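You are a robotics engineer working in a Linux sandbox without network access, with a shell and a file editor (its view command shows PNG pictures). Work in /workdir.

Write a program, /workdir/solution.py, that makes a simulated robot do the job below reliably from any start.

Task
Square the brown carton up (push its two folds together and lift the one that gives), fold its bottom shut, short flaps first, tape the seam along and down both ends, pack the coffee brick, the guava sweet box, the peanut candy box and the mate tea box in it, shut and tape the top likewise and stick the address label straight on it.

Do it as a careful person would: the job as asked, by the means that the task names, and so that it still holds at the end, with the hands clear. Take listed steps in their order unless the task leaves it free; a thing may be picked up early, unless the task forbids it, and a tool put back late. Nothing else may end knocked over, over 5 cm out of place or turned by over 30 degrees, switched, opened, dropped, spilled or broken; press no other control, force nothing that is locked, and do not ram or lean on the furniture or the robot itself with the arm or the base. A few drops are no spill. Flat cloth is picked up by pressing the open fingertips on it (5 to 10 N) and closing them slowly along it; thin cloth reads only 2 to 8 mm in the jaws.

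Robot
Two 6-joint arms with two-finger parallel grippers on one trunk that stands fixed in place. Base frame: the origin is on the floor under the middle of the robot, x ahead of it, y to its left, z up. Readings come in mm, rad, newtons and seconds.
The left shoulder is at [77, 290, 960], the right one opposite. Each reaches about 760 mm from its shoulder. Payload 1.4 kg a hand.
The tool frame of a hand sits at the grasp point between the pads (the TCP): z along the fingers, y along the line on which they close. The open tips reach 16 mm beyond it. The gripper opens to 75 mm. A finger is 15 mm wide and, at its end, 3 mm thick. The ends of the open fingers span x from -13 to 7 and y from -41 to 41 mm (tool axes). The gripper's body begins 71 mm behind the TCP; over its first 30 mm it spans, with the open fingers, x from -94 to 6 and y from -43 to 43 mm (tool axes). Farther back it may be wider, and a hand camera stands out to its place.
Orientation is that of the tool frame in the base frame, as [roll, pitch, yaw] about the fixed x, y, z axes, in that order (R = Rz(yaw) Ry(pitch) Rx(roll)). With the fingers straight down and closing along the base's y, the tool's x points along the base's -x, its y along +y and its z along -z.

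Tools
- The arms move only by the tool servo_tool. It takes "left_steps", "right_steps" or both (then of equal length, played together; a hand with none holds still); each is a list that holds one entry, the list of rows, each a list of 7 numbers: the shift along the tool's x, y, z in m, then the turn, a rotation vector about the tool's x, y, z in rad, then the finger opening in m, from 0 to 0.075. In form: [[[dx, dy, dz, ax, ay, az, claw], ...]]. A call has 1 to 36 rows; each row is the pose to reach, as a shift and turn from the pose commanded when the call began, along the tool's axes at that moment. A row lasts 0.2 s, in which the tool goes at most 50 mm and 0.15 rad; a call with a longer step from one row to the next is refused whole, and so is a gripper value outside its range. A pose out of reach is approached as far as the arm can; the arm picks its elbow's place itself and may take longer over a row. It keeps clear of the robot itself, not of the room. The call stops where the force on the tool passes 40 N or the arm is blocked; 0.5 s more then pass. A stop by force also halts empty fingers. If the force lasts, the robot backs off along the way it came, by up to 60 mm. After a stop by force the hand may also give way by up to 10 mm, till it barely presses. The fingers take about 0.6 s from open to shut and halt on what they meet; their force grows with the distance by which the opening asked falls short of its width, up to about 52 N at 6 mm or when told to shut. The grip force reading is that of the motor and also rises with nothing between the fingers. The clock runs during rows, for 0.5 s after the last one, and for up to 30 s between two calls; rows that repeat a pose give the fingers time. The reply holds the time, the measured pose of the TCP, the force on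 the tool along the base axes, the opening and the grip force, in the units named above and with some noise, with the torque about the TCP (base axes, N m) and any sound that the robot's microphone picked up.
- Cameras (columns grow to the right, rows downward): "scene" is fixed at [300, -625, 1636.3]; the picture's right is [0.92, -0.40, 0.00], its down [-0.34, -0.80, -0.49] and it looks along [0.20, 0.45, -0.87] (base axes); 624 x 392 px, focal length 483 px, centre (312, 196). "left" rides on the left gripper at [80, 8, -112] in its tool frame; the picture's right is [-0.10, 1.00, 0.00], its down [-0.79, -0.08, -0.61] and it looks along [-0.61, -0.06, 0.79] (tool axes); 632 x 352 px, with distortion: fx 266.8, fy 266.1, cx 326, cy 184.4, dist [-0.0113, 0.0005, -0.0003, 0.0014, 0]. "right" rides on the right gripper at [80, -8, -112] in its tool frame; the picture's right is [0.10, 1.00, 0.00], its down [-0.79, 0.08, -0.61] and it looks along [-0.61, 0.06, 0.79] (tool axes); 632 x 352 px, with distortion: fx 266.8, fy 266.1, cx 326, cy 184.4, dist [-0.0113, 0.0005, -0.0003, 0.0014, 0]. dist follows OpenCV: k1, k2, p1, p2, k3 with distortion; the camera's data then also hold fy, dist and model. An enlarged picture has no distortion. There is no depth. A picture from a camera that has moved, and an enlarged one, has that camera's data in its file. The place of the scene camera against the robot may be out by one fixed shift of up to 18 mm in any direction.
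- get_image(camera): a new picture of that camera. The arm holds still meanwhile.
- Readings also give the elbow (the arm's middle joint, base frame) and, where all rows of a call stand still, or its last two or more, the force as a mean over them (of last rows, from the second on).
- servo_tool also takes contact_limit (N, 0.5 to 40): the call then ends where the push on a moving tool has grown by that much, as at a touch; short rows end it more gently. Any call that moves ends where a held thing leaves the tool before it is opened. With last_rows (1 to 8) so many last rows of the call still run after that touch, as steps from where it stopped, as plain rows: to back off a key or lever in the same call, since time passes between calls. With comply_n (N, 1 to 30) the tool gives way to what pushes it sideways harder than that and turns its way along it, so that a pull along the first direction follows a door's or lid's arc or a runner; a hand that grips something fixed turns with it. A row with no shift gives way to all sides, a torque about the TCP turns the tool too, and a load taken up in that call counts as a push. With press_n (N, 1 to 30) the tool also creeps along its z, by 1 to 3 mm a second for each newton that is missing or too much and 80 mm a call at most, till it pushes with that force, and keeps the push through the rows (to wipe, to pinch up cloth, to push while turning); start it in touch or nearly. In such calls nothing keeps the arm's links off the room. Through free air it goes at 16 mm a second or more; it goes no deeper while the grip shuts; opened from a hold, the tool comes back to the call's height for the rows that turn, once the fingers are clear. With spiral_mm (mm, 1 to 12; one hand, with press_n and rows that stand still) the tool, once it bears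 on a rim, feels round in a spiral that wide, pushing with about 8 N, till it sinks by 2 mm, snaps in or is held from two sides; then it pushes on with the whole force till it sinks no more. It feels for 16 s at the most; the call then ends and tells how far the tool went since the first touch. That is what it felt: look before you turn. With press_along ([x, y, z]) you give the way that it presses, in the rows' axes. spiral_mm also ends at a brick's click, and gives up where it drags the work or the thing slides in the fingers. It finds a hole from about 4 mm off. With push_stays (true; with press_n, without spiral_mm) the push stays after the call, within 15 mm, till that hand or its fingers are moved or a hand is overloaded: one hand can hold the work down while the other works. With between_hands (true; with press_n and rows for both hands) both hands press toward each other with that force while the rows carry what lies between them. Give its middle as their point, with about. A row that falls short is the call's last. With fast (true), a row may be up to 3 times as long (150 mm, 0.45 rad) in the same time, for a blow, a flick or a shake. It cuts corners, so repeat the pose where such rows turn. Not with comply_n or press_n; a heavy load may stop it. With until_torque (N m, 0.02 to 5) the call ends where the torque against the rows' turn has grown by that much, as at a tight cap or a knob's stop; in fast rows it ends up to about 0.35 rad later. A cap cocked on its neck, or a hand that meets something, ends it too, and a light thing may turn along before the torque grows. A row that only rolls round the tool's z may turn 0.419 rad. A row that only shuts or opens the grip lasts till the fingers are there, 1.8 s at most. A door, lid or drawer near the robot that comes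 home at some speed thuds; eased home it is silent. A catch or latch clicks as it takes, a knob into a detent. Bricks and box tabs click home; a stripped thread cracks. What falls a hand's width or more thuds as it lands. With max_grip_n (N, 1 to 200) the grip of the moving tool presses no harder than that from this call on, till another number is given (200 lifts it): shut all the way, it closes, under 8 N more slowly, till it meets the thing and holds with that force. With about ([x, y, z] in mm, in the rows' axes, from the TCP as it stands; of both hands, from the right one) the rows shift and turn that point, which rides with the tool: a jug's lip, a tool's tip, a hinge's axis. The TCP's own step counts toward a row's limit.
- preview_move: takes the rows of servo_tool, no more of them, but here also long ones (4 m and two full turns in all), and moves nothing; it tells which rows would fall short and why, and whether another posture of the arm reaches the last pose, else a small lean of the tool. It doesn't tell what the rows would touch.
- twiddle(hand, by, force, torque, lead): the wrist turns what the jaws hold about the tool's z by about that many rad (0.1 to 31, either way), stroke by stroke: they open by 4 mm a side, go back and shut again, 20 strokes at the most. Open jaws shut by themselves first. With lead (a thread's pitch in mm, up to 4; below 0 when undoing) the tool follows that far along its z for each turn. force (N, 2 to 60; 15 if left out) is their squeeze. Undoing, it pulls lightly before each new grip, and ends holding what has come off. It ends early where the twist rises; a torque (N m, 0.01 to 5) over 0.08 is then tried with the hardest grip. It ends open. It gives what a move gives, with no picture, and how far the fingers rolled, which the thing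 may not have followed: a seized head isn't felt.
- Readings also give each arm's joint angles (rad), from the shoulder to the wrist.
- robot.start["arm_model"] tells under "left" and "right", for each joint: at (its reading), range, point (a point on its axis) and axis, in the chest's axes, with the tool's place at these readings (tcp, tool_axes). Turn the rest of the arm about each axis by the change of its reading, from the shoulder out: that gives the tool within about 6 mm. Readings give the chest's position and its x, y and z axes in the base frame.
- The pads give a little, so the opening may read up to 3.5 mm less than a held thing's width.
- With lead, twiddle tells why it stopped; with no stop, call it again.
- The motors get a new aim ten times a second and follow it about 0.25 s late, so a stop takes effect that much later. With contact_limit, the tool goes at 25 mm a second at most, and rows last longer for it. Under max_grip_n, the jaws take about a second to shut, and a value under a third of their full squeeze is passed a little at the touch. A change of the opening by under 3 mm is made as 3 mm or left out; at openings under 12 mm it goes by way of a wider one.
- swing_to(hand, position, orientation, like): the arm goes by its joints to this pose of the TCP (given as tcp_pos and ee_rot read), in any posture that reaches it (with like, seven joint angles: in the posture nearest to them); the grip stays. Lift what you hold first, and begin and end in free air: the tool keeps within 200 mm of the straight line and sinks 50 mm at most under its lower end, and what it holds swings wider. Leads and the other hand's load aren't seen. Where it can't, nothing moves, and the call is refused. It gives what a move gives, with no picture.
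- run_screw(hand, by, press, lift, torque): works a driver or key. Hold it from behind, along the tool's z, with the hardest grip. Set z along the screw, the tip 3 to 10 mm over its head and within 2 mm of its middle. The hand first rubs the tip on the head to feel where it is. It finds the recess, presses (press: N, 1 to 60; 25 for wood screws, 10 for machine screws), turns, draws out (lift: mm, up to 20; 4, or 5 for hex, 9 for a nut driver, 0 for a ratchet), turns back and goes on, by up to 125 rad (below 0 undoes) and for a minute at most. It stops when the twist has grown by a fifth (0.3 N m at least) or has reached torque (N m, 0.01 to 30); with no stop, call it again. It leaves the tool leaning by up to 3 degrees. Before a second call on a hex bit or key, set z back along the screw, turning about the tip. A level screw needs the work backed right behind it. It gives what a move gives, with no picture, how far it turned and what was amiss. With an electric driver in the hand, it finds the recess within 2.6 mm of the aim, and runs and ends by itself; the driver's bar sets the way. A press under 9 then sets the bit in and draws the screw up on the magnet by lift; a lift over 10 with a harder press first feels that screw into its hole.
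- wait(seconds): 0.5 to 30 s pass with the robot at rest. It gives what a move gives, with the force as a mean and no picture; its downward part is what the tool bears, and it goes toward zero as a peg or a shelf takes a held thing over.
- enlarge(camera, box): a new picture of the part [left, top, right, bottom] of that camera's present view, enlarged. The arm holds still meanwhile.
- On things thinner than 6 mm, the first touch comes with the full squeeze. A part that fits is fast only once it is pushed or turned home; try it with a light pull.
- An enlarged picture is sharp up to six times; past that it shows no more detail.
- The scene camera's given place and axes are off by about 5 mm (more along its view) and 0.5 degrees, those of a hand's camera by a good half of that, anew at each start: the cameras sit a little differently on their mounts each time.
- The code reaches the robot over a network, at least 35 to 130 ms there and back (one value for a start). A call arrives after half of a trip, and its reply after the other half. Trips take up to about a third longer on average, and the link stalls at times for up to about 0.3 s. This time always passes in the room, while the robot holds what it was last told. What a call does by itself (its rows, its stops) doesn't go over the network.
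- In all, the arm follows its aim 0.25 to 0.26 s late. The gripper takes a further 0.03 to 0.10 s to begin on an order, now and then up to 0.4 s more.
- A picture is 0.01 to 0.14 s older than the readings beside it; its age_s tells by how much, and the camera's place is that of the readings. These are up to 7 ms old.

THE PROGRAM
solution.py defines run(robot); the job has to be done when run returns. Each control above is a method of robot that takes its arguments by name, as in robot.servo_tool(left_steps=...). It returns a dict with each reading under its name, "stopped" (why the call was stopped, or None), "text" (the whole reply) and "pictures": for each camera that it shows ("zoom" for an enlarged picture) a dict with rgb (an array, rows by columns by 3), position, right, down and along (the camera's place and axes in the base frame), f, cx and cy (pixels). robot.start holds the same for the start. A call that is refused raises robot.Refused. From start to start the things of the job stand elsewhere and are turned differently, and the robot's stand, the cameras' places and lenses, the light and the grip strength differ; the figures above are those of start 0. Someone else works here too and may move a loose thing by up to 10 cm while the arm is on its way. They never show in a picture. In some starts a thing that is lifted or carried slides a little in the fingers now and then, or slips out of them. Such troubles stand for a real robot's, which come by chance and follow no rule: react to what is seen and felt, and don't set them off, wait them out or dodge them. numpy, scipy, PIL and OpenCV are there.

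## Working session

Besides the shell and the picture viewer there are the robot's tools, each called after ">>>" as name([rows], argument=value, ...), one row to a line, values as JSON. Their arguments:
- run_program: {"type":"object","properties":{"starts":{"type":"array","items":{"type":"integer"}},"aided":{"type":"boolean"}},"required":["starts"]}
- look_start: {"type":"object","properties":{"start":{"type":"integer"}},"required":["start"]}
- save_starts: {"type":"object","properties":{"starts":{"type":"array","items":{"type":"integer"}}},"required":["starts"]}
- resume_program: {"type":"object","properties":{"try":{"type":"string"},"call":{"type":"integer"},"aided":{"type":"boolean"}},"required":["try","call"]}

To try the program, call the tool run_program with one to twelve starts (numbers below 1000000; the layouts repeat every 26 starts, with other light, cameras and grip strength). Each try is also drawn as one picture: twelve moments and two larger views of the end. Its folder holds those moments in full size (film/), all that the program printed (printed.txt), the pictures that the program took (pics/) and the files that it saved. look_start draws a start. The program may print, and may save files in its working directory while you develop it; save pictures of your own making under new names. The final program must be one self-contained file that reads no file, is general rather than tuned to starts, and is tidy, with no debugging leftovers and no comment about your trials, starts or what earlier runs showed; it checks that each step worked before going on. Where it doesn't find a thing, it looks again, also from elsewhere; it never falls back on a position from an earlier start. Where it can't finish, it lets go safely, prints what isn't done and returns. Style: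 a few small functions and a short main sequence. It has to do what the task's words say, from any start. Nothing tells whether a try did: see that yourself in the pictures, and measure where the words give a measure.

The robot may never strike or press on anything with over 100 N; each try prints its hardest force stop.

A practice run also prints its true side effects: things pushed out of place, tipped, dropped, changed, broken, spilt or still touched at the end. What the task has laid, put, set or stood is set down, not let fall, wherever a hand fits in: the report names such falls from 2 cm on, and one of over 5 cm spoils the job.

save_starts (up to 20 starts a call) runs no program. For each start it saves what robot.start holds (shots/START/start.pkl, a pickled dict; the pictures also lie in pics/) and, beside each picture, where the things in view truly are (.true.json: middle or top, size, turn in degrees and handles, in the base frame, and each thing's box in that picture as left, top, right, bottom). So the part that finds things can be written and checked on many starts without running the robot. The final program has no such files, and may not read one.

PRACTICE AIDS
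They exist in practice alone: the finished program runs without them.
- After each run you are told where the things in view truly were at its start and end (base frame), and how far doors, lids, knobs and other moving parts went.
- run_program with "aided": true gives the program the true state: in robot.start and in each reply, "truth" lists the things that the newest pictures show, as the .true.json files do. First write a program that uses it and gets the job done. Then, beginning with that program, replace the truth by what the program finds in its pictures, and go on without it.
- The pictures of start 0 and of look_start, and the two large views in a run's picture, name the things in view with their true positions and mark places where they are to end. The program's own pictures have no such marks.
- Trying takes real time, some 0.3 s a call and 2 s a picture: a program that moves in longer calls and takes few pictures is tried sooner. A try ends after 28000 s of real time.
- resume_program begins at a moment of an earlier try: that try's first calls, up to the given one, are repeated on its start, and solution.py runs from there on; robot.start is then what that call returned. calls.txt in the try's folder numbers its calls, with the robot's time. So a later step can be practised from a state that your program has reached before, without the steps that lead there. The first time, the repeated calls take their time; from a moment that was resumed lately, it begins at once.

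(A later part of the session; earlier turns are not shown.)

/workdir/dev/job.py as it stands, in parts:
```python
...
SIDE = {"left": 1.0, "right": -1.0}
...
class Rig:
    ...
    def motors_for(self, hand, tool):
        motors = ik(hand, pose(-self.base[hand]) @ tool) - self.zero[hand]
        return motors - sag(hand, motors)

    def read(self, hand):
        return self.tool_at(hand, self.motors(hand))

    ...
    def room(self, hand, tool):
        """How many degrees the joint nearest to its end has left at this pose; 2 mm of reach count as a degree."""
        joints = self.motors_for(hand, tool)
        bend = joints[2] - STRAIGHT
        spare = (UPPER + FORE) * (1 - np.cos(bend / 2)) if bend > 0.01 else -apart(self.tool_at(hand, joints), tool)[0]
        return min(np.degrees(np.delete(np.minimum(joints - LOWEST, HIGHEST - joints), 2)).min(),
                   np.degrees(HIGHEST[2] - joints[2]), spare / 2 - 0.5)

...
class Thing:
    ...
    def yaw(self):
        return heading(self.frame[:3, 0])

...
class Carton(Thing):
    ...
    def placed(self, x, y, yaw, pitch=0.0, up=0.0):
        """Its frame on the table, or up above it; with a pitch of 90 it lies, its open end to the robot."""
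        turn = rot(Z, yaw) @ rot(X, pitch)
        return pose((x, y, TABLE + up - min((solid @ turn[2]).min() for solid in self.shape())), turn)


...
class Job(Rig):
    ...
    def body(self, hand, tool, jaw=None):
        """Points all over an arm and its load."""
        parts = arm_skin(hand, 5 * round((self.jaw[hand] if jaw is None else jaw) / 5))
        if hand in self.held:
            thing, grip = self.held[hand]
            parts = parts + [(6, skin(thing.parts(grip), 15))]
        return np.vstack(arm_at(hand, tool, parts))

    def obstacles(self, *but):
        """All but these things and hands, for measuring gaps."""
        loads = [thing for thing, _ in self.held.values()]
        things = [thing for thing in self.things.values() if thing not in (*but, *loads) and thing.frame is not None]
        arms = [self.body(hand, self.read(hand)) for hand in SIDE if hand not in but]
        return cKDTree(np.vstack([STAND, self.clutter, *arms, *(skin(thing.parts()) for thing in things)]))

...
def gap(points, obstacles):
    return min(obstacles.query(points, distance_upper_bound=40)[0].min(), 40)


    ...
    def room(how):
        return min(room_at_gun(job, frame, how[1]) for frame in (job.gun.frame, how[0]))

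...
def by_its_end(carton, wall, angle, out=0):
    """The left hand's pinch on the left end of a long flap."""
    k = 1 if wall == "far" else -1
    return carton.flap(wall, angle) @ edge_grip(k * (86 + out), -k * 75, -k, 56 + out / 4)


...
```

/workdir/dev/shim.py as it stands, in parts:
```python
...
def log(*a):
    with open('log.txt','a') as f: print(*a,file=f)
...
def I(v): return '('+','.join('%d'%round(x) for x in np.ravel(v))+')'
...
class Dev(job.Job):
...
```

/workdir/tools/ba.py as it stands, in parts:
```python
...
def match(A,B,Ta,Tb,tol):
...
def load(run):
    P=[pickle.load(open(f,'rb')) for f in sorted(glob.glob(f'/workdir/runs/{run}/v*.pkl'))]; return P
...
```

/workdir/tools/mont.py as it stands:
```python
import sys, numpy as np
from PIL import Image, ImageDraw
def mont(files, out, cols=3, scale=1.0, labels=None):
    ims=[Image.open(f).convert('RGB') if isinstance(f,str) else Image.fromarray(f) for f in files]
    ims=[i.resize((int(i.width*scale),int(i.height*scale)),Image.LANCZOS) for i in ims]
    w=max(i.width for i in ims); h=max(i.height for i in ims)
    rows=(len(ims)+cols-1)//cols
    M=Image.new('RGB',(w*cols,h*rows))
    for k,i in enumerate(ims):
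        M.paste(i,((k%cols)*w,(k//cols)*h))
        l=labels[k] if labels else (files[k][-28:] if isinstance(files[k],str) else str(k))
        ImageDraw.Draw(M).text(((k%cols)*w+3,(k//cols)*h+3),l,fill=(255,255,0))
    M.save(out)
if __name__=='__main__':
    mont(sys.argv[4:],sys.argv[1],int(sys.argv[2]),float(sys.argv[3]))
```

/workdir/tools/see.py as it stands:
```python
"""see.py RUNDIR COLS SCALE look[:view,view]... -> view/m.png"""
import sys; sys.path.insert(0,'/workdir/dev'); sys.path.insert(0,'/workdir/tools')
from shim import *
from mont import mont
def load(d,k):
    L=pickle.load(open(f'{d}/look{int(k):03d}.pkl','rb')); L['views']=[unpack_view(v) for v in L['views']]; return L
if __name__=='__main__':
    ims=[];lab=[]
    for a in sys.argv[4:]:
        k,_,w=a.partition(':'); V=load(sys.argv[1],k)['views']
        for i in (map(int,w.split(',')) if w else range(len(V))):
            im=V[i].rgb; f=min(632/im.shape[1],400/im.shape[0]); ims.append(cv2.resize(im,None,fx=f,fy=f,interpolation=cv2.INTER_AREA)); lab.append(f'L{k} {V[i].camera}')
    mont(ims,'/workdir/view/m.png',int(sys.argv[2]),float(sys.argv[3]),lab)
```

```bash
cd /workdir; sed -n '/CK 5/,$p' runs/103_start68/log.txt | cut -c1-170 | head -40; awk '$1>=516 && $1<=600' runs/103_start68/trace.txt | grep -v "park\|look" | cut -c1-150 | head -60
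```

```text
CK 5 call 515
[526 t=1136] L49 fold_flaps carton (406,-220,794) y-88 t0 n0 r63 f-2 l61 c90 e(-4,-5,2) q34
[542 t=1176] L50 fold_flaps carton (404,-219,794) y-86 t0 n0 r83 f30 l89 c90 e(-4,-7,2) q32
[555 t=1204] L51 fold_flaps carton (415,-230,794) y-54 t0 n38 r87 f24 l87 c90 e(-2,-6,2) q40
[568 t=1225] L52 fold_flaps>reposition:1603 carton (419,-226,794) y-51 t0 n38 r89 f24 l90 c90 e(-3,-8,2) q40
CK 6 call 568
[571 t=1235] L53 take_gun>take:1202 tape (527,-508,740) y45 t0 e(-4,-4,0) q33
[585 t=1256] L54 gun_aside>move_gun:1303 tape (439,-583,740) y46 t0 e(-2,-3,0) q35
[593 t=1280] L55 tape carton (425,-219,794) y-53 t0 n90 r83 f90 l90 c90 e(-4,-9,2) n+33 f+28 q30
[596 t=1285] L56 take_gun>take:1202 tape (437,-582,740) y46 t0 e(-4,-2,0) q48
  # 628 draw_tape>hold_aside:1699 stopped in row 10 (left hand): the force on the tool passed its limit at 42 N (the readings are from after the stop); the commanded pose
  # 651 tape>draw_tape:1759 stopped in row 7 (right hand): the force on the tool passed its limit at 44 N (the readings are from after the stop); the commanded pose is no
  # 655 tape>draw_tape:1761 stopped in row 4 (right hand): the arm was blocked; the commanded pose is now the measured one
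[670 t=1412] L57 tape tape (440,-584,740) y46 t0 e(-3,-3,0) q35
 in turns for pair in self.shifted(expected.turned(turn), COARSE, 120, (-10, 0, 10), 10, 3)]
                                                ~~~~~~~~~~~~^^^^^^^^^^^^^^^^^^^^^^^^^^^^^^^^^^^^^^^^^^^^^^^^^^^^^^^^^
  File "/workdir/dev/job.py", line 876, in shifted
    scores, found = sum(self.tally(thing, scale, moves)[0]) - 0.02 * norm(shifts), []
                        ~~~~~~~~~~^^^^^^^^^^^^^^^^^^^^^
  File "/workdir/dev/job.py", line 867, in tally
    planes = self.mesh.planes(corners)
  File "/workdir/dev/job.py", line 794, in planes
    a, b, c = corners[np.transpose(self.faces)]
              ~~~~~~~^^^^^^^^^^^^^^^^^^^^^^^^^^
IndexError: index 99 is out of bounds for axis 0 with size 96

real 2024 s, sim 1424 s, 675 calls
516 t1109 fold_short_flaps:1542 |r (411,-345,941) e(-1,-1,-1) F(0,0,0) w0 
517 t1115 fold_short_flaps:1542 |l (400,-93,944) e(1,0,1) F(-2,1,-1) w0 
518 t1116 fold_short_flaps:1543 |l (398,-96,890) e(-1,1,-4) F(0,1,1) w0 |r (410,-339,890) e(-2,1,-3) F(1,0,0) w0 
519 t1119 fold_short_flaps:1545 |l (408,-166,824) e(6,-9,8) F(-1,0,4) w0 |r (408,-272,819) e(0,5,2) F(-1,1,3) w0 
520 t1122 fold_short_flaps:1546 |l (402,-162,940) e(-1,0,0) F(-1,0,-1) w0 |r (407,-270,942) e(-2,1,2) F(0,0,-1) w0 
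521 t1127 fold_flaps:1615 |l (365,-81,994) e(1,-1,-1) F(2,-1,0) w75 
522 t1129 <genexpr>:1086 |r (407,-271,1011) e(-2,0,1) F(0,0,-1) w0 
523 t1136 fold_flaps:1615 |r (339,-358,983) e(0,-1,-1) F(0,-2,0) w75 
527 t1145 pinch:1467 |l (480,-104,909) e(0,-2,1) F(-2,1,0) w36 
528 t1146 pinch:1469 |l (483,-147,896) e(1,0,0) F(-3,2,1) w36 
529 t1147 pinch:1470 |l (485,-148,895) e(4,-1,-1) F(-2,2,1) w2 
530 t1150 <genexpr>:1086 |r (385,-174,1013) e(-1,0,2) F(-1,2,0) w75 
531 t1152 fold_long_flap:1565 |r (385,-174,939) e(-1,0,-3) F(0,0,0) w51 
532 t1154 fold_long_flap:1566 |r (384,-173,846) e(-2,1,-1) F(0,0,6) w14 
533 t1156 fold_long_flap:1567 |l (454,-148,890) e(1,0,0) F(1,-3,1) w3 
534 t1159 fold_long_flap:1568 |r (391,-314,916) e(-1,-1,-1) F(-2,2,0) w0 
535 t1164 fold_long_flap:1570 |l (444,-148,884) e(0,0,0) F(2,-1,0) w3 
536 t1165 fold_long_flap:1574 |l (444,-149,884) e(-1,-1,0) F(1,-1,-2) w25 
537 t1166 fold_long_flap:1575 |l (434,-103,888) e(-1,1,-4) F(1,0,-1) w25 
538 t1173 fold_flaps:1617 |l (366,-84,995) e(1,0,1) F(0,0,-1) w75 
539 t1176 fold_flaps:1617 |r (340,-359,982) e(1,1,-1) F(0,-1,0) w75 
543 t1184 pinch:1467 |l (321,-108,905) e(2,0,-2) F(1,-1,0) w36 
544 t1185 pinch:1469 |l (324,-155,895) e(2,-1,-1) F(-1,1,1) w36 
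545 t1186 pinch:1470 |l (324,-156,896) e(2,-2,0) F(-1,2,0) w3 
546 t1193 fold_long_flap:1570 |l (358,-152,886) e(0,-1,2) F(1,0,-1) w3 
547 t1195 slide:1581 |l (342,-197,887) e(-10,-6,3) F(-2,1,-1) w3 
548 t1196 fold_long_flap:1574 |l (353,-194,888) e(1,-2,3) F(-1,1,1) w25 
549 t1197 fold_long_flap:1575 |l (331,-152,891) e(3,1,-2) F(0,-2,0) w25 
550 t1199 <genexpr>:1086 |l (296,-94,942) e(5,1,6) F(0,0,0) w25 
551 t1203 fold_flaps:1619 |l (389,-82,987) e(-1,0,0) F(-2,1,0) w75 
552 t1204 fold_flaps:1619 |r (365,-352,975) e(1,1,-1) F(0,0,0) w75 
556 t1211 <genexpr>:1086 |l (315,-159,959) e(-2,-1,-6) F(1,0,-1) w75 
557 t1212 pinch:1467 |l (317,-156,893) e(0,2,-3) F(0,0,1) w36 
558 t1214 pinch:1469 |l (339,-198,886) e(2,0,0) F(-1,1,1) w36 
559 t1215 pinch:1470 |l (339,-199,887) e(1,0,0) F(-2,3,3) w3 
560 t1216 slide:1581 |l (344,-196,887) e(-5,-3,1) F(1,-2,0) w3 
561 t1217 reposition:1603 |l (350,-194,887) e(0,-1,1) F(0,-1,-1) w25 
562 t1218 reposition:1603 |l (326,-156,892) e(1,0,-3) F(1,-1,-1) w25 
563 t1220 <genexpr>:1086 |l (289,-99,938) e(1,-2,-1) F(0,0,-1) w25 
564 t1224 reposition:1603 |l (391,-81,988) e(0,1,-1) F(-2,1,0) w75 
565 t1225 reposition:1603 |r (364,-352,981) e(0,2,3) F(0,0,-1) w75 
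569 t1235 take:1201 |r (504,-554,808) e(-3,-1,1) F(-4,2,0) w60 
572 t1237 take:1207 |r (506,-555,790) e(-1,-3,0) F(0,1,1) w60 
573 t1239 take:1209 |r (508,-556,753) e(1,-4,2) F(0,0,1) w60 
574 t1241 take:1210 |r (508,-556,753) e(2,-4,2) F(1,-1,3) w22 
575 t1242 take_gun:1249 |r (511,-554,785) e(4,-2,3) F(0,0,-6) w22 
576 t1243 put_down:1219 |r (421,-634,783) e(5,-3,0) F(3,-3,-5) w22 
577 t1244 put_down:1220 |r (417,-631,784) e(1,-1,1) F(1,-2,-5) w22 
578 t1246 put_down:1221 |r (418,-631,759) e(2,-1,2) F(0,0,-4) w22 
579 t1246 put_down:1223 |r (415,-631,754) e(-1,-1,1) F(1,-3,8) w22 
580 t1248 put_down:1224 |r (413,-630,751) e(-3,0,-2) F(0,0,2) w60 
581 t1248 put_down:1225 |r (414,-632,812) e(-2,-2,-2) F(0,0,0) w60 
583 t1256 move_gun:1303 |r (377,-626,977) e(-3,1,2) F(1,-1,1) w75 
586 t1264 <genexpr>:1086 |l (407,-197,999) e(1,1,1) F(-2,3,-1) w75 
587 t1265 hold_shut:1685 |l (406,-197,927) e(-1,1,-1) F(0,0,0) w75 
588 t1267 hold_shut:1687 |l (408,-208,904) e(2,-11,16) F(-4,0,7) w75 
589 t1268 hold_shut:1688 |l (403,-217,879) e(3,-14,16) F(-4,0,7) w54 
590 t1273 hold_shut:1689 |l (373,-213,834) e(17,-75,64) F(-6,-1,24) w54 
591 t1280 tape:1793 |r (358,-354,932) e(0,0,-1) F(0,-1,-1) w75 
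594 t1285 take:1201 |r (420,-630,807) e(1,-3,1) F(-1,2,1) w60 
```

```bash
cd /workdir; python3 tools/see.py runs/103_start68 2 1 52 55; grep "hold_shut" runs/10[23]_*/trace.txt | cut -c6-140 | sed 's/.trace.txt//' | grep -v "1685\|1684\|1686" | head -90
```

```text
102_start57:231 t548 hold_shut:1687 |l (421,-231,950) e(7,-6,15) F(-1,2,5) w55 
102_start57:232 t553 hold_shut:1688 |l (410,-222,904) e(38,-57,65) F(0,0,24) w55 
102_start57:445 t1140 hold_shut:1687 |l (413,-231,878) e(7,-8,15) F(-1,1,5) w55 
102_start57:446 t1145 hold_shut:1688 |l (399,-218,832) e(37,-61,64) F(0,1,22) w55 
102_start60:225 t556 hold_shut:1687 |l (420,-250,951) e(8,-6,15) F(0,2,5) w55 
102_start60:226 t561 hold_shut:1688 |l (409,-242,904) e(37,-59,67) F(0,0,22) w55 
102_start60:477 t1240 hold_shut:1687 |l (414,-249,877) e(7,-8,14) F(-1,1,6) w55 
102_start60:478 t1245 hold_shut:1688 |l (401,-239,833) e(38,-64,66) F(0,1,22) w55 
102_start62:249 t598 hold_shut:1687 |l (419,-205,951) e(7,-4,16) F(0,1,6) w55 
102_start62:250 t602 hold_shut:1688 |l (409,-195,906) e(41,-55,65) F(1,0,21) w55 
102_start62:502 t1296 hold_shut:1687 |l (409,-201,878) e(6,-7,15) F(-2,1,6) w56 
102_start62:503 t1301 hold_shut:1688 |l (396,-188,831) e(39,-58,60) F(0,0,20) w56 
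102_start66:238 t574 hold_shut:1687 |l (418,-230,950) e(7,-7,15) F(-2,0,5) w56 
102_start66:239 t578 hold_shut:1688 |l (405,-223,904) e(35,-60,65) F(0,0,23) w55 
102_start66:488 t1221 hold_shut:1687 |l (410,-232,879) e(8,-8,16) F(-1,1,6) w55 
102_start66:489 t1226 hold_shut:1688 |l (393,-221,832) e(35,-62,63) F(0,-1,22) w54 
102_start68:266 t606 hold_shut:1687 |l (413,-199,952) e(5,-7,16) F(-1,3,7) w55 
102_start68:267 t611 hold_shut:1688 |l (395,-189,906) e(30,-56,64) F(1,-1,23) w55 
102_start68:331 t768 hold_shut:1687 |l (412,-198,946) e(4,-5,11) F(-2,0,4) w55 
102_start68:332 t773 hold_shut:1688 |l (398,-193,906) e(34,-60,64) F(0,1,22) w55 
102_start68:662 t1626 hold_shut:1687 |l (413,-205,880) e(8,-9,17) F(-1,2,6) w55 
102_start68:663 t1631 hold_shut:1688 |l (395,-195,832) e(35,-63,62) F(1,-2,22) w55 
102_start70:263 t639 hold_shut:1687 |l (420,-203,950) e(8,-8,15) F(-1,2,4) w56 
102_start70:264 t644 hold_shut:1688 |l (407,-192,905) e(39,-57,63) F(0,-1,23) w56 
102_start70:639 t1648 hold_shut:1687 |l (412,-202,878) e(7,-7,15) F(-1,2,6) w55 
102_start70:640 t1652 hold_shut:1688 |l (399,-190,833) e(39,-59,62) F(0,-1,23) w55 
102_start74:226 t544 hold_shut:1687 |l (413,-235,952) e(3,-7,16) F(-1,1,5) w55 
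102_start74:227 t548 hold_shut:1688 |l (400,-226,904) e(32,-58,65) F(0,0,21) w55 
102_start74:487 t1216 hold_shut:1687 |l (408,-239,877) e(6,-8,14) F(0,1,6) w55 
102_start74:488 t1221 hold_shut:1688 |l (393,-228,831) e(34,-62,63) F(0,1,23) w55 
103_start53:223 t492 hold_shut:1687 |l (416,-198,965) e(2,-2,4) F(-1,1,3) w75 
103_start53:224 t494 hold_shut:1688 |l (419,-205,951) e(6,-7,15) F(-1,1,6) w56 
103_start53:225 t498 hold_shut:1689 |l (410,-193,906) e(41,-55,64) F(1,0,23) w56 
103_start53:495 t1094 hold_shut:1687 |l (405,-195,893) e(2,0,5) F(1,0,4) w75 
103_start53:496 t1096 hold_shut:1688 |l (409,-202,877) e(7,-6,14) F(-1,0,6) w55 
103_start53:497 t1100 hold_shut:1689 |l (397,-189,833) e(40,-57,62) F(1,-1,22) w55 
103_start55:235 t537 hold_shut:1687 |l (420,-198,965) e(2,-2,5) F(-1,0,3) w75 
103_start55:236 t539 hold_shut:1688 |l (421,-206,950) e(7,-6,14) F(-2,2,5) w56 
103_start55:237 t544 hold_shut:1689 |l (411,-194,905) e(41,-55,64) F(1,-1,23) w56 
103_start55:302 t690 hold_shut:1687 |l (412,-185,958) e(-1,1,-2) F(0,1,1) w75 
103_start55:303 t692 hold_shut:1688 |l (413,-186,936) e(0,0,0) F(1,1,2) w55 
103_start55:304 t696 hold_shut:1689 |l (410,-181,906) e(41,-54,63) F(1,-2,24) w55 
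103_start55:558 t1280 hold_shut:1687 |l (404,-199,893) e(2,-1,5) F(-1,1,4) w75 
103_start55:559 t1282 hold_shut:1688 |l (408,-205,877) e(7,-7,14) F(-1,1,5) w55 
103_start55:560 t1287 hold_shut:1689 |l (398,-192,833) e(41,-58,62) F(1,-1,22) w55 
103_start55:613 t1393 hold_shut:1687 |l (400,-198,888) e(-1,1,0) F(0,0,1) w75 
103_start55:614 t1395 hold_shut:1688 |l (407,-203,873) e(5,-5,10) F(-2,1,4) w55 
103_start55:615 t1400 hold_shut:1689 |l (398,-191,833) e(41,-57,62) F(0,-1,22) w55 
103_start58:338 t715 hold_shut:1687 |l (420,-191,963) e(2,-4,2) F(-2,1,3) w75 
103_start58:339 t716 hold_shut:1688 |l (422,-198,948) e(6,-8,12) F(-2,1,7) w55 
103_start58:340 t720 hold_shut:1689 |l (411,-190,904) e(40,-59,62) F(0,0,23) w55 
103_start58:441 t908 hold_shut:1687 |l (407,-193,960) e(-2,2,0) F(-1,0,1) w75 
103_start58:442 t909 hold_shut:1688 |l (412,-200,946) e(3,-5,10) F(-1,0,4) w55 
103_start58:443 t914 hold_shut:1689 |l (403,-191,904) e(37,-57,63) F(0,0,23) w55 
103_start58:887 t1899 hold_shut:1687 |l (412,-194,896) e(4,-2,8) F(-1,1,3) w75 
103_start58:888 t1900 hold_shut:1688 |l (416,-199,879) e(8,-7,16) F(-2,1,6) w55 
103_start58:889 t1905 hold_shut:1689 |l (401,-187,831) e(38,-59,60) F(0,0,22) w55 
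103_start59:225 t521 hold_shut:1687 |l (418,-192,966) e(2,2,6) F(0,1,3) w75 
103_start59:226 t523 hold_shut:1688 |l (417,-202,951) e(6,-4,15) F(0,1,5) w55 
103_start59:227 t527 hold_shut:1689 |l (404,-194,905) e(35,-56,64) F(1,-1,22) w55 
103_start59:504 t1181 hold_shut:1687 |l (405,-200,894) e(3,-2,6) F(0,1,3) w75 
103_start59:505 t1183 hold_shut:1688 |l (407,-208,878) e(4,-10,15) F(-1,2,5) w55 
103_start59:506 t1187 hold_shut:1689 |l (396,-194,832) e(38,-60,62) F(0,1,21) w55 
103_start68:272 t582 hold_shut:1687 |l (414,-192,965) e(0,-3,4) F(0,2,4) w75 
103_start68:273 t583 hold_shut:1688 |l (413,-201,949) e(4,-7,14) F(-2,2,7) w55 
103_start68:274 t588 hold_shut:1689 |l (399,-196,906) e(33,-62,64) F(-2,1,22) w55 
103_start68:588 t1267 hold_shut:1687 |l (408,-208,904) e(2,-11,16) F(-4,0,7) w75 
103_start68:589 t1268 hold_shut:1688 |l (403,-217,879) e(3,-14,16) F(-4,0,7) w54 
103_start68:590 t1273 hold_shut:1689 |l (373,-213,834) e(17,-75,64) F(-6,-1,24) w54 
103_start75:228 t499 hold_shut:1687 |l (414,-216,965) e(1,-1,4) F(0,-1,4) w75 
103_start75:229 t500 hold_shut:1688 |l (417,-222,952) e(5,-7,16) F(-1,1,5) w55 
103_start75:230 t505 hold_shut:1689 |l (405,-212,905) e(36,-56,65) F(0,0,22) w55 
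103_start75:464 t1050 hold_shut:1687 |l (410,-217,892) e(1,-4,4) F(-1,1,4) w75 
103_start75:465 t1052 hold_shut:1688 |l (412,-224,876) e(5,-9,13) F(-1,3,6) w55 
103_start75:466 t1056 hold_shut:1689 |l (399,-213,830) e(37,-62,61) F(0,0,23) w55 
```

View /workdir/view/m.png

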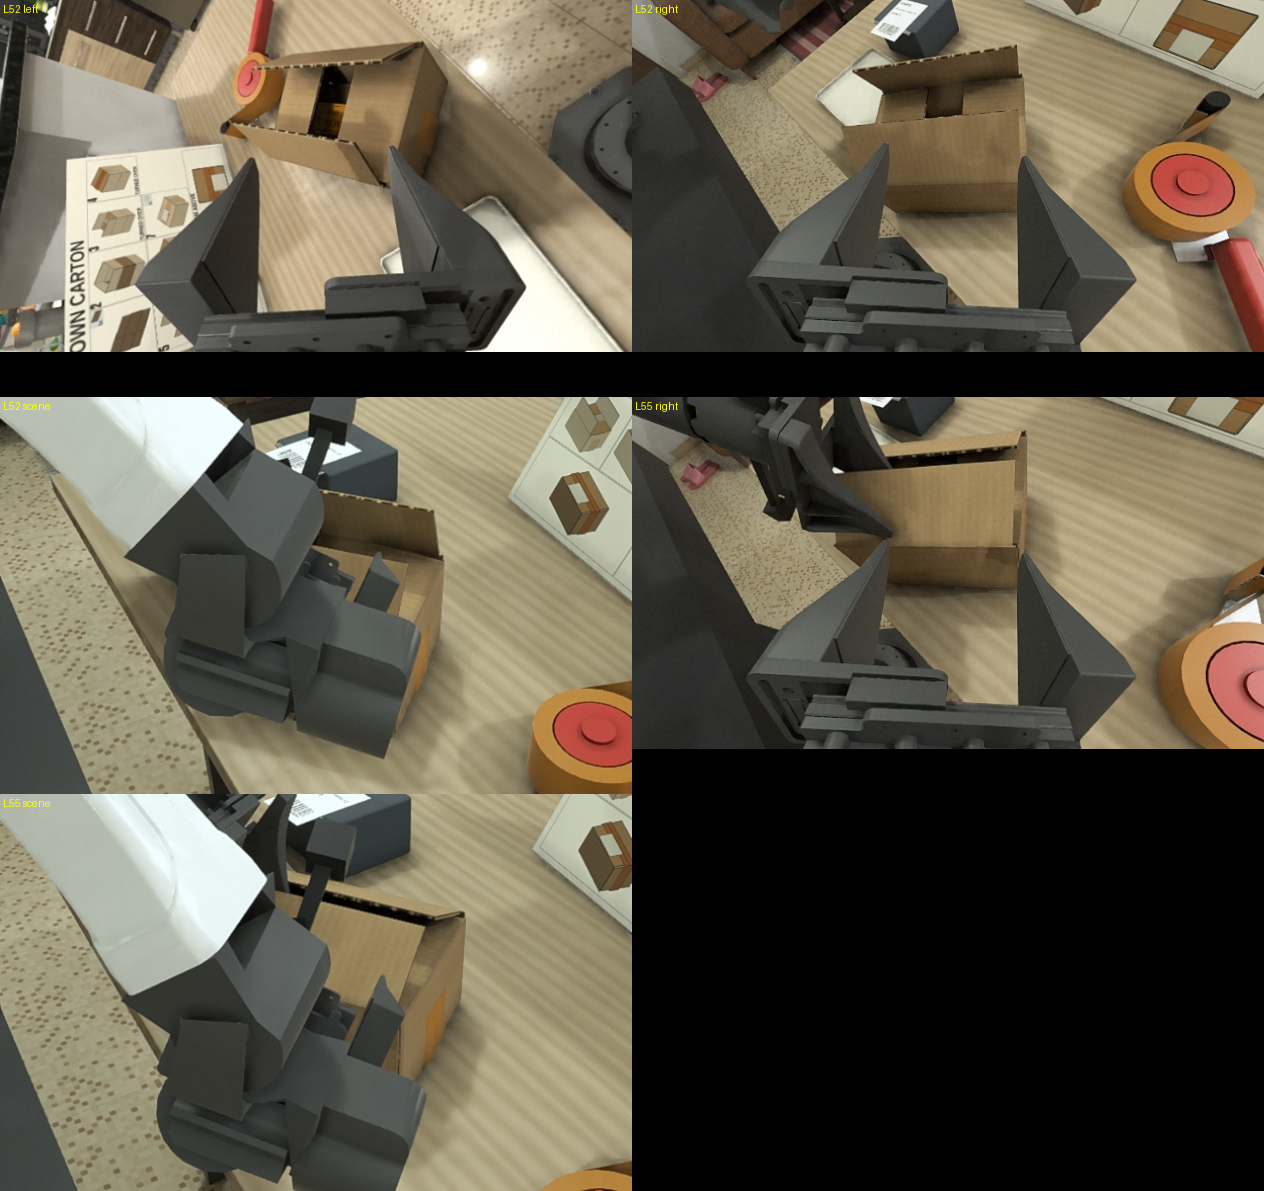

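```bash
cd /workdir; for d in runs/10[23]_* runs/099_* runs/098_*; do [ -f $d/log.txt ] && echo $d $(grep -B1 "^CK [26]" $d/log.txt | grep -o "y-[0-9]* t0 n[0-9]* r[0-9]* f[0-9]*.*" | sed 's/ t0//; s/ r[0-9]*//; s/ l[0-9]* c[0-9]*//; s/ q.*/ |/'); done; cat src/a_geometry.py | sed -n '1,200p' | grep -n "^def \|^[A-Z_, ]* =" ; sed -n '/^def aim/,/^def /p;/^def tip_at/,/^def /p' src/a_geometry.py; cat src/b_arm.py
```

```text
runs/102_start57 y-49 n42 f30 e(-1,-1,0) | y-50 n36 f38 e(-3,0,2) |
runs/102_start60 y-49 n44 f32 e(-3,-3,0) | y-49 n40 f36 e(-3,-4,2) |
runs/102_start62 y-49 n44 f32 e(0,-1,0) | y-49 n40 f36 e(-2,-1,2) |
runs/102_start66 y-49 n42 f40 e(2,-2,0) | y-49 n40 f34 e(0,-2,2) |
runs/102_start68 y-49 n42 f30 e(-2,-4,0) | y-50 n36 f32 e(-2,-5,2) |
runs/102_start70 y-48 n42 f38 e(1,1,0) | y-49 n40 f38 e(-1,3,2) |
runs/102_start74 y-48 n40 f38 e(0,4,0) | y-50 n40 f40 e(-1,2,2) |
runs/103_start53 y-49 n40 f36 e(-2,1,0) | y-50 n42 f40 e(-3,1,2) |
runs/103_start55 y-49 n42 f32 e(-1,4,0) | y-51 n42 f42 e(-1,4,2) |
runs/103_start58 y-47 n38 f32 e(-1,-2,0) | y-49 n36 f36 e(-3,-3,2) |
runs/103_start59 y-49 n42 f30 e(-2,0,0) | y-51 n38 f38 e(-2,1,2) |
runs/103_start63
runs/103_start68 y-48 n42 f30 e(-3,-5,0) | y-51 n38 f24 e(-3,-8,2) |
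runs/103_start75 y-48 n42 f40 e(-1,1,0) | y-49 n40 f34 e(0,1,2) |
runs/099_start36 y-49 n46 f38 e(-1,0,0) |
runs/099_start43 y-48 n40 f38 e(0,0,0) | y-48 n40 f38 e(0,0,2) |
runs/099_start44 y-48 n42 f38 e(0,2,0) | y-49 n42 f38 e(-1,2,2) |
runs/099_start45 y-49 n42 f32 e(-2,-1,0) | y-50 n40 f32 e(-2,-2,2) |
runs/099_start46 y-49 n44 f30 e(-2,-2,0) | y-50 n40 f38 e(-1,-2,2) |
runs/099_start47 y-49 n42 f32 e(0,1,0) | y-49 n40 f36 e(0,1,2) |
runs/099_start50 y-48 n42 f38 e(0,-2,0) | y-49 n40 f38 e(0,-2,2) |
runs/099_start51 y-49 n52 f38 e(-1,0,0) n+12 | y-50 n40 f36 e(-1,2,2) |
runs/098_start41
16:X, Y, Z = np.eye(3)
17:DOWN = np.diag([-1.0, 1, -1])
18:TIP = np.array([0.0, 0, 16])
19:STAY = np.eye(4)[None]
20:TABLE = 740.0
27:def vec(*values):
31:def norm(v):
35:def unit(v):
39:def spun(vector):
43:def rot(axis, degrees):
47:def rotvec(turn):
51:def pose(place=(0, 0, 0), turn=None):
59:def flat(x, y, z, yaw):
63:def inv(frame):
67:def at(frame, points):
71:def heading(v):
75:def wrap(degrees, period=360):
79:def axes(z, x):
85:def blend(a, b, share):
89:def apart(a, b):
94:def near_to(frame, other, distance, angle):
98:def aim(toward, tilt=0.0, roll=0.0):
103:def tip_at(place, turn, tip=TIP):
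107:def prism(outline, zs):
112:def block(xs, ys, zs):
116:def drum(x, y, radius, zs):
120:def skin(solids, step=10):
def aim(toward, tilt=0.0, roll=0.0):
    """Fingers down, then tilted so that they point toward a heading, and rolled about themselves."""
    return rot(Z, toward) @ rot(Y, -tilt) @ DOWN @ rot(Z, roll)


def tip_at(place, turn, tip=TIP):
def tip_at(place, turn, tip=TIP):
    return pose(np.asarray(place, float) - turn[:3, :3] @ tip, turn)


def prism(outline, zs):
# ---------------------------------------------------------------- the arms

SIDE = {"left": 1.0, "right": -1.0}
LOWEST = vec(-2.57, -1.52, 0.36, -1.52, 0.05, -2.04)
HIGHEST = vec(3.0, 2.04, 3.04, 1.52, 3.09, 2.04)
UPPER, FORE, STRAIGHT = 264, np.hypot(245, 60), np.arctan2(60, 245)
WRIST = vec(-44, 0, -166.3)
STIFFNESS = vec(330, 300, 300, 15.5, 14, 9.5)  # N m per rad
FRICTION = np.radians([0.05, 0.25, 0.25, 0.9, 0.9, 0.9])  # how far each joint stays behind its aim
GIVE = np.radians([0.06, 0.06, 0.02, 0.45, 0.65, 0.5])  # per N m, beyond what the motors read


def shoulder(hand):
    return vec(60, 300 * SIDE[hand], 960)


def links(hand, joints):
    """The frames of the six joints and of the tool."""
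    s, q = SIDE[hand], np.degrees(joints)
    frames = [pose(shoulder(hand), rot(Z, -s * q[0]))]
    for place, turn in (((20, 0, 0), rot(Y, q[1])), ((0, 0, 264), rot(Y, q[2] - 90)),
                        ((245, 0, 60), rot(Y, q[3] - 90)), ((0, 0, -74), rot(X, s * (q[4] - 90))),
                        ((0, 0, 0), rot(Z, s * q[5])), (WRIST, DOWN)):
        frames.append(frames[-1] @ pose(place, turn))
    return frames


def fk(hand, joints):
    return links(hand, joints)[-1]


def ik(hand, tool):
    """The joint angles for a tool pose, elbow up; a pose that is too far gives a stretched arm."""
    s, wrist = SIDE[hand], at(tool, WRIST) - shoulder(hand)
    turn = rot(Z, -heading(wrist)) @ tool[:3, :3] @ DOWN
    pitch = np.arctan2(turn[0, 2], turn[2, 2])
    out, up = norm(wrist[:2]) - 20 + 74 * np.sin(pitch), wrist[2] + 74 * np.cos(pitch)
    bend = np.arccos(np.clip((out ** 2 + up ** 2 - UPPER ** 2 - FORE ** 2) / (2 * UPPER * FORE), -1, 1))
    lift = np.arctan2(out, up) - np.arctan2(FORE * np.sin(bend), UPPER + FORE * np.cos(bend))
    elbow = bend + STRAIGHT
    return vec(-s * np.radians(heading(wrist)), lift, elbow, pitch - lift - elbow + np.pi,
               np.pi / 2 - s * np.arcsin(np.clip(turn[1, 2], -1, 1)), s * np.arctan2(turn[1, 0], turn[1, 1]))


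def jacobian(hand, joints, point):
    """How far a point that rides with the tool shifts with each joint."""
    s, frames = SIDE[hand], links(hand, joints)
    return np.column_stack([np.cross(frame[:3, :3] @ axis, point - frame[:3, 3])
                            for frame, axis in zip(frames, (-s * Z, Y, Y, Y, s * X, s * Z))])


def sag(hand, joints):
    """How far the hand's weight bends the joints unseen."""
    return -0.009 * GIVE * jacobian(hand, joints, at(fk(hand, joints), (-30, 0, -100)))[2]


def loaded(hand, tool, force, point=TIP):
    """The pose to ask for so that the soft arm, with its tool held at a pose, pushes with this force."""
    joints = ik(hand, tool)
    return fk(hand, joints + jacobian(hand, joints, at(tool, point)).T @ force / 1000 / STIFFNESS)


def arm_solids(hand, jaw):
    """The arm's solids, each with the number of the link that carries it."""
    side = 8 * SIDE[hand]
    fingers = [np.vstack([block((back, 6), sorted((k * jaw / 2, k * (jaw / 2 + thick))), (z,))
                          for z, back, thick in ((-58, -72, 21), (16, -5, 3.5))]) for k in (-1, 1)]
    tool = fingers + [block((-94, 6), (-44, 44), (-101, -66)), drum(-44, 0, 36, (-200, -101)),
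                      block((6, 92), (side - 14, side + 14), (-128, -102))]
    return [(6, solid) for solid in tool] + [
        (3, block((-38, 38), (-38, 38), (-74, 35))), (3, at(pose((0, 0, -74), rot(Y, 90)), drum(0, 0, 30, (30, 90)))),
        (2, block((-40, 250), (-34, 34), (21, 89))), (1, block((-55, 55), (-55, 55), (0, 300)))]


@lru_cache(maxsize=None)
def arm_skin(hand, jaw):
    return [(link, skin([solid], 10 if link > 2 else 20)) for link, solid in arm_solids(hand, jaw)]


def arm_at(hand, tool, parts):
    frames = links(hand, ik(hand, tool))
    return [at(frames[link], part) for link, part in parts]
```

```bash
cd /workdir; cat > /tmp/t.py <<'E'
import sys; sys.path.insert(0,'/workdir/dev')
from shim import *
for run,ck in (('103_start68',5),('103_start68',4),('102_start57',5),('103_start53',5)):
    g=Dev.__new__(Dev); g.__dict__.update(pickle.load(open(f'/workdir/runs/{run}/ck_{ck}.pkl','rb')))
    c=g.carton
    for oe in (90,0):
        c.other_end=oe; c.frame=c.placed(*c.frame[:2,3],c.yaw())
        ob=g.obstacles(*SIDE,c)
        for wall in ('far','near'):
            print(run,ck,oe,I(c.frame[:3,3]),wall,[(a,round(g.room('left',by_its_end(c,wall,a))),round(gap(g.body('left',by_its_end(c,wall,a),5),ob))) for a in (66,72,80,88,96)], I(np.degrees(g.motors_for('left',by_its_end(c,wall,88)))))
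    print(np.degrees(g.zero['left']),g.base['left'])
E
cd /tmp; python3 t.py
```

```text
103_start68 5 90 (406,-217,794) far [(66, 4, 35), (72, -1, 33), (80, -7, 30), (88, -13, 28), (96, -18, 26)] (51,57,125,-100,70,-89)
103_start68 5 90 (406,-217,794) near [(66, 25, 30), (72, 20, 28), (80, 14, 26), (88, 6, 22), (96, -1, 13)] (38,64,99,-81,26,86)
103_start68 5 0 (406,-217,866) far [(66, 19, 40), (72, 13, 40), (80, 6, 40), (88, -1, 37), (96, -7, 34)] (51,40,129,-88,70,-89)
103_start68 5 0 (406,-217,866) near [(66, 26, 37), (72, 25, 35), (80, 24, 32), (88, 15, 30), (96, 7, 27)] (38,51,104,-72,26,86)
[-0.5 -0.   0.5  7.9 -1.2  0.9] [36.  -2.1 -5.4]
103_start68 4 90 (387,-214,794) far [(66, 2, 35), (72, -3, 33), (80, -9, 31), (88, -15, 28), (96, -20, 16)] (52,56,128,-102,70,-89)
103_start68 4 90 (387,-214,794) near [(66, 23, 31), (72, 19, 29), (80, 12, 27), (88, 4, 25), (96, -3, 2)] (39,62,103,-83,26,86)
103_start68 4 0 (387,-214,866) far [(66, 17, 40), (72, 12, 40), (80, 4, 40), (88, -3, 38), (96, -9, 34)] (52,39,132,-90,70,-89)
103_start68 4 0 (387,-214,866) near [(66, 26, 38), (72, 25, 36), (80, 22, 33), (88, 13, 30), (96, 5, 28)] (39,49,107,-74,26,86)
[-0.5 -0.   0.5  7.9 -1.2  0.9] [36.  -2.1 -5.4]
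102_start57 5 90 (430,-215,794) far [(66, 20, 23), (72, 15, 23), (80, 9, 24), (88, 3, 25), (96, -1, 21)] (43,61,113,-84,60,-88)
102_start57 5 90 (430,-215,794) near [(66, 20, 28), (72, 19, 22), (80, 17, 7), (88, 17, 1), (96, 16, 1)] (33,72,79,-60,20,87)
102_start57 5 0 (430,-215,866) far [(66, 32, 40), (72, 27, 40), (80, 20, 39), (88, 13, 36), (96, 7, 33)] (43,46,117,-74,60,-88)
102_start57 5 0 (430,-215,866) near [(66, 20, 33), (72, 19, 32), (80, 17, 29), (88, 17, 27), (96, 16, 26)] (33,60,84,-53,20,87)
[-0.1  0.6 -0.5  0.1 -0.9 -0.4] [-0.   2.6  2.7]
103_start53 5 90 (410,-219,794) far [(66, 22, 34), (72, 17, 32), (80, 11, 30), (88, 6, 28), (96, 1, 26)] (44,61,113,-81,60,-86)
103_start53 5 90 (410,-219,794) near [(66, 20, 29), (72, 18, 27), (80, 17, 25), (88, 17, 23), (96, 14, 22)] (34,72,80,-58,20,89)
103_start53 5 0 (410,-219,866) far [(66, 34, 40), (72, 29, 40), (80, 22, 39), (88, 16, 36), (96, 10, 33)] (44,47,118,-72,60,-86)
103_start53 5 0 (410,-219,866) near [(66, 20, 35), (72, 18, 33), (80, 17, 31), (88, 17, 29), (96, 14, 26)] (34,60,85,-51,20,89)
[ 0.1  0.2  0.1 -3.4 -0.1 -2.2] [-11.    1.1   5.6]
```

```bash
cd /workdir; cat > /tmp/t.py <<'E'
import sys,glob; sys.path.insert(0,'/workdir/dev')
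from shim import *
for d in sorted(glob.glob('/workdir/runs/10[23]_*')):
    out=[]
    if not os.path.exists(d+'/log.txt'): continue
    L=open(d+'/log.txt').read().split('\n')
    for i,l in enumerate(L):
        if re.match('CK [26]',l):
            k=int(re.search(r' L(\d+)',L[i-1])[1]); D=pickle.load(open(f'{d}/look{k:03d}.pkl','rb'))
            A=D['true'][1]; out.append(re.search(r'n\d+',L[i-1])[0]+re.search(r' f\d+',L[i-1])[0]+' true n%.0f f%.0f'%(A['near'],A['far']))
    print(d[-11:],out)
E
cd /tmp; python3 t.py; cd /workdir; sed -n '/CK 1/,/CK 6/p' runs/103_start58/log.txt | cut -c1-150
```

```text
102_start57 ['n42 f30 true n40 f31', 'n36 f38 true n36 f38']
102_start60 ['n44 f32 true n40 f31', 'n40 f36 true n36 f36']
102_start62 ['n44 f32 true n40 f31', 'n40 f36 true n38 f37']
102_start66 ['n42 f40 true n41 f39', 'n40 f34 true n39 f34']
102_start68 ['n42 f30 true n40 f29', 'n36 f32 true n36 f31']
102_start70 ['n42 f38 true n40 f38', 'n40 f38 true n39 f37']
102_start74 ['n40 f38 true n41 f39', 'n40 f40 true n39 f36']
103_start53 ['n40 f36 true n40 f36', 'n42 f40 true n40 f39']
103_start55 ['n42 f32 true n41 f32', 'n42 f42 true n40 f39']
103_start58 ['n38 f32 true n37 f33', 'n36 f36 true n35 f35']
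103_start59 ['n42 f30 true n40 f31', 'n38 f38 true n37 f38']
103_start63 []
103_start68 ['n42 f30 true n41 f31', 'n38 f24 true n38 f25']
103_start75 ['n42 f40 true n40 f40', 'n40 f34 true n39 f35']
CK 1 call 143
PRINT Once more, as the fingers didn't get hold of a flap.
[155 t=294] L7 shut_bottom>set_upright:1607 carton (397,-281,808) y-93 t90 n0 r0 f0 l0 c59 e(-1,-1,-1) q45
  # 158 stand_up>pinch:1467 left hand out of reach, approached as far as the arm can: row 2 (row 2: the arm would meet the robot's body; short by 18.0
  # 162 stand_up>pinch:1469 left hand out of reach, approached as far as the arm can: row 1 (row 1: the arm would meet the robot's body; short by 7.0 
PRINT Once more, as the fingers didn't get hold of a flap.
[172 t=333] L8 shut_bottom>set_upright:1607 carton (396,-282,808) y-93 t90 n0 r0 f0 l0 c59 e(-2,-2,-1) q44
  # 175 stand_up>pinch:1467 left hand out of reach, approached as far as the arm can: row 2 (row 2: the arm would meet the robot's body; short by 12.0
[191 t=377] L9 shut_bottom>set_upright:1607 carton (411,-234,866) y-87 t0 n0 r2 f2 l-2 c73 e(-2,-5,0) q37
[204 t=410] L10 shut_bottom>fold_flaps:1614 carton (429,-234,866) y-96 t0 n0 r23 f0 l-2 c81 e(-1,-3,0) q36
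[216 t=442] L11 shut_bottom>fold_flaps:1614 carton (426,-236,866) y-98 t0 n-2 r23 f0 l19 c83 e(-1,-4,0) q38
[227 t=464] L12 fold_short_flaps>reposition:1603 carton (426,-184,866) y-89 t0 n-2 r23 f0 l21 c83 e(0,-4,0) q38
[238 t=486] L13 fold_short_flaps>reposition:1603 carton (439,-174,866) y-89 t0 n-2 r21 f0 l21 c83 e(1,-3,0) q38
[249 t=507] L14 fold_short_flaps>reposition:1603 carton (441,-181,866) y-90 t0 n0 r21 f0 l21 c83 e(0,-2,0) q39
[260 t=529] L15 fold_short_flaps>reposition:1603 carton (428,-227,866) y-88 t0 n0 r21 f-2 l21 c81 e(-1,-2,0) q38
!! reach fold_flaps>fold_short_flaps:1543 right -1 joint 4 row 2 / 3
[272 t=564] L16 shut_bottom>fold_flaps:1615 carton (431,-223,866) y-88 t0 n-2 r80 f-2 l68 c87 e(-1,-1,0) r+10 q37
  # 280 fold_flaps>fold_long_flap:1567 the right forearm leant on something, up to 14 N
[290 t=616] L17 shut_bottom>fold_flaps:1617 carton (436,-230,866) y-86 t0 n0 r87 f40 l90 c93 e(-1,-4,0) q35
[304 t=653] L18 shut_bottom>fold_flaps:1619 carton (447,-199,866) y-43 t0 n38 r90 f32 l90 c87 e(-1,-2,0) q39
[317 t=674] L19 fold_flaps>reposition:1603 carton (436,-212,866) y-47 t0 n38 r90 f32 l90 c87 e(-1,-2,0) q41
CK 2 call 317
[320 t=683] L20 take_gun>take:1202 tape (468,-654,740) y1 t0 e(6,1,0) q31
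[334 t=703] L21 gun_aside>move_gun:1303 tape (420,-588,740) y46 t0 e(1,-2,0) q33
[343 t=724] L22 tape carton (436,-213,866) y-47 t0 n90 r86 f90 l88 c87 e(-2,-3,0) q37
[346 t=733] L23 take_gun>take:1202 tape (420,-587,740) y46 t0 e(1,-1,0) q45
[420 t=861] L24 tape tape (421,-595,740) y45 t0 (no truth) q32
[425 t=867] L25 tape carton (430,-192,866) y-44 t0 n56 r90 f54 l90 c87 e(-1,-3,0) q35
[438 t=894] L26 tape>reposition:1603 carton (429,-217,866) y-49 t0 n54 r90 f54 l90 c87 e(-1,-3,0) q38
[446 t=915] L27 tape carton (427,-218,866) y-49 t0 n90 r90 f90 l90 c87 e(-2,-2,0) q36
[449 t=921] L28 take_gun>take:1202 tape (418,-596,740) y45 t0 e(0,-2,0) q45
[491 t=1013] L29 tape tape (425,-593,740) y44 t0 (no truth) q33
[496 t=1024] L30 tape carton (428,-200,866) y-47 t0 n90 r90 f90 l90 c87 e(-1,-1,0) q37
CK 3 call 496
[511 t=1061] L31 turn_over carton (408,-213,818) y-86 t90 n0 r0 f0 l0 c90 e(-2,0,0) q40
[527 t=1101] L32 turn_over>set_upright:1607 carton (421,-218,794) y-87 t0 n0 r0 f0 l0 c90 e(-1,-2,2) q36
CK 4 call 527
[533 t=1122] L33 take_box>take:1202 coffee (403,10,744) y99 t0 e(-1,-4,0) q24
[545 t=1143] L34 pack>put_in:1893 coffee (462,-261,747) y-84 t0 e(-2,-4,0) q28
[549 t=1153] L35 pack carton (422,-218,794) y-89 t0 n2 r2 f0 l0 c90 e(-3,-3,2) q35
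[553 t=1166] L36 take_box>take:1202 guava (390,110,744) y-87 t0 e(-1,-3,0) q43
  # 561 pack>put_in:1884 stopped in row 1 (right hand): the force on the tool changed by as much as was asked; the commanded pose now lies on the row'
PRINT Once more, as the guava sweet box came down on something.
[578 t=1219] L37 pack>recover:1182 guava LIE(-1,0,0) (388,122,744) y-86 t0 e(-3,-1,-20) q45
[581 t=1224] L38 pack carton (425,-219,794) y-87 t0 n0 r2 f0 l0 c90 e(-1,-3,2) q35
[586 t=1238] L39 take_box>take:1202 guava LIE(-1,0,0) (389,121,744) y-85 t0 e(-2,-2,-20) q44
[599 t=1259] L40 pack>bring_near:1848 guava LIE(-1,0,0) (381,-3,744) y1 t0 e(-2,-3,-20) y-75 q35
[604 t=1269] L41 take_box>take:1202 guava LIE(-1,0,0) (381,-3,744) y-1 t0 e(-2,-3,-20) y-77 q34
[619 t=1294] L42 pack>put_in:1893 guava LIE(-1,0,0) (456,-166,747) y-90 t0 e(-2,-4,-21) y-6 q25
[622 t=1298] L43 pack carton (425,-220,794) y-87 t0 n0 r2 f0 l0 c90 e(0,-4,2) q29
[627 t=1317] L44 take_box>take:1202 peanut (316,-2,744) y95 t0 e(-3,-5,0) q39
  # 632 put_in><genexpr>:1086 stopped in row 1 (right hand): the held thing left the tool; the commanded pose is now the measured one
PRINT Once more, as the peanut candy box slipped out of the fingers.
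[641 t=1340] L45 pack>recover:1182 peanut (315,12,744) y89 t0 e(-3,-2,0) q42
[644 t=1343] L46 pack>recover:1182 peanut (315,12,744) y89 t0 e(-3,-2,0) q36
[647 t=1349] L47 pack carton (425,-219,794) y-87 t0 n0 r2 f0 l0 c90 e(-1,-3,2) q30
[652 t=1365] L48 take_box>take:1202 peanut (316,11,744) y89 t0 e(-2,-3,0) q42
  # 662 pack>put_in:1884 stopped in row 2 (right hand): the force on the tool changed by as much as was asked; the commanded pose now lies on the row'
PRINT Once more, as the peanut candy box came down on something.
[678 t=1410] L49 pack>recover:1182 peanut (312,15,744) y87 t0 e(-2,-3,0) q39
[681 t=1415] L50 pack carton (421,-216,794) y-86 t0 n0 r0 f0 l2 c90 e(-1,0,2) q29
[686 t=1435] L51 take_box>take:1202 peanut (312,15,744) y87 t0 e(-2,-3,0) q42
  # 696 pack>put_in:1884 stopped in row 2 (right hand): the force on the tool changed by as much as was asked; the commanded pose now lies on the row'
PRINT Once more, as the peanut candy box came down on something.
[713 t=1480] L52 pack>recover:1182 peanut (309,15,744) y88 t0 e(-3,-2,0) q39
[716 t=1485] L53 pack carton (420,-217,794) y-86 t0 n0 r0 f0 l2 c90 e(-2,0,2) q29
[721 t=1506] L54 take_box>take:1202 peanut (310,13,744) y87 t0 e(-2,-4,0) q43
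[733 t=1531] L55 pack>put_in:1893 peanut (394,-173,747) y-87 t0 e(-2,-2,0) q39
[736 t=1535] L56 pack carton (420,-217,794) y-88 t0 n0 r0 f-2 l2 c90 e(-2,0,2) q27
[740 t=1552] L57 take_box>take:1202 mate (305,99,744) y-81 t0 e(-1,-3,0) q43
  # 748 pack>put_in:1884 stopped in row 2 (right hand): the force on the tool changed by as much as was asked; the commanded pose now lies on the row'
PRINT Once more, as the mate tea box came down on something.
[765 t=1596] L58 pack>recover:1182 mate (300,98,744) y-79 t0 e(-2,-2,0) q44
[768 t=1602] L59 pack carton (420,-217,794) y-87 t0 n0 r2 f0 l2 c90 e(-2,0,2) q28
[773 t=1623] L60 take_box>take:1202 mate (300,98,744) y-79 t0 e(-2,-2,0) q43
  # 781 pack>put_in:1884 stopped in row 2 (right hand): the force on the tool changed by as much as was asked; the commanded pose now lies on the row'
PRINT Once more, as the mate tea box came down on something.
[797 t=1666] L61 pack>recover:1182 mate (296,98,744) y-80 t0 e(-3,-2,0) q43
[800 t=1671] L62 pack carton (420,-216,794) y-87 t0 n0 r0 f0 l2 c90 e(-2,-1,2) q28
[805 t=1692] L63 take_box>take:1202 mate (296,98,744) y-80 t0 e(-3,-2,0) q43
  # 809 put_in>take_box:1820 stopped in row 3 (right hand): the held thing left the tool; the commanded pose is now the measured one
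PRINT Once more, as the mate tea box slipped out of the fingers.
[818 t=1716] L64 pack>recover:1182 mate (296,103,744) y-88 t0 e(-3,-1,0) q43
[821 t=1722] L65 pack carton (421,-216,794) y-87 t0 n0 r0 f0 l2 c90 e(-1,-1,2) q28
[826 t=1742] L66 take_box>take:1202 mate (298,101,744) y-88 t0 e(-1,-3,0) q43
[840 t=1764] L67 pack>put_in:1893 mate (461,-261,787) y-85 t0 e(-2,-5,0) q41
[844 t=1774] L68 pack carton (421,-216,794) y-87 t0 n0 r0 f-2 l2 c90 e(-2,-1,2) q28
CK 5 call 844
[855 t=1814] L69 fold_flaps carton (421,-218,794) y-87 t0 n0 r53 f-2 l55 c90 e(-2,-3,2) q31
[871 t=1853] L70 fold_flaps carton (422,-215,794) y-86 t0 n0 r89 f36 l87 c90 e(-2,-4,2) q34
[884 t=1888] L71 fold_flaps carton (428,-215,794) y-49 t0 n36 r90 f36 l89 c90 e(-3,-3,2) q37
CK 6 call 884
```

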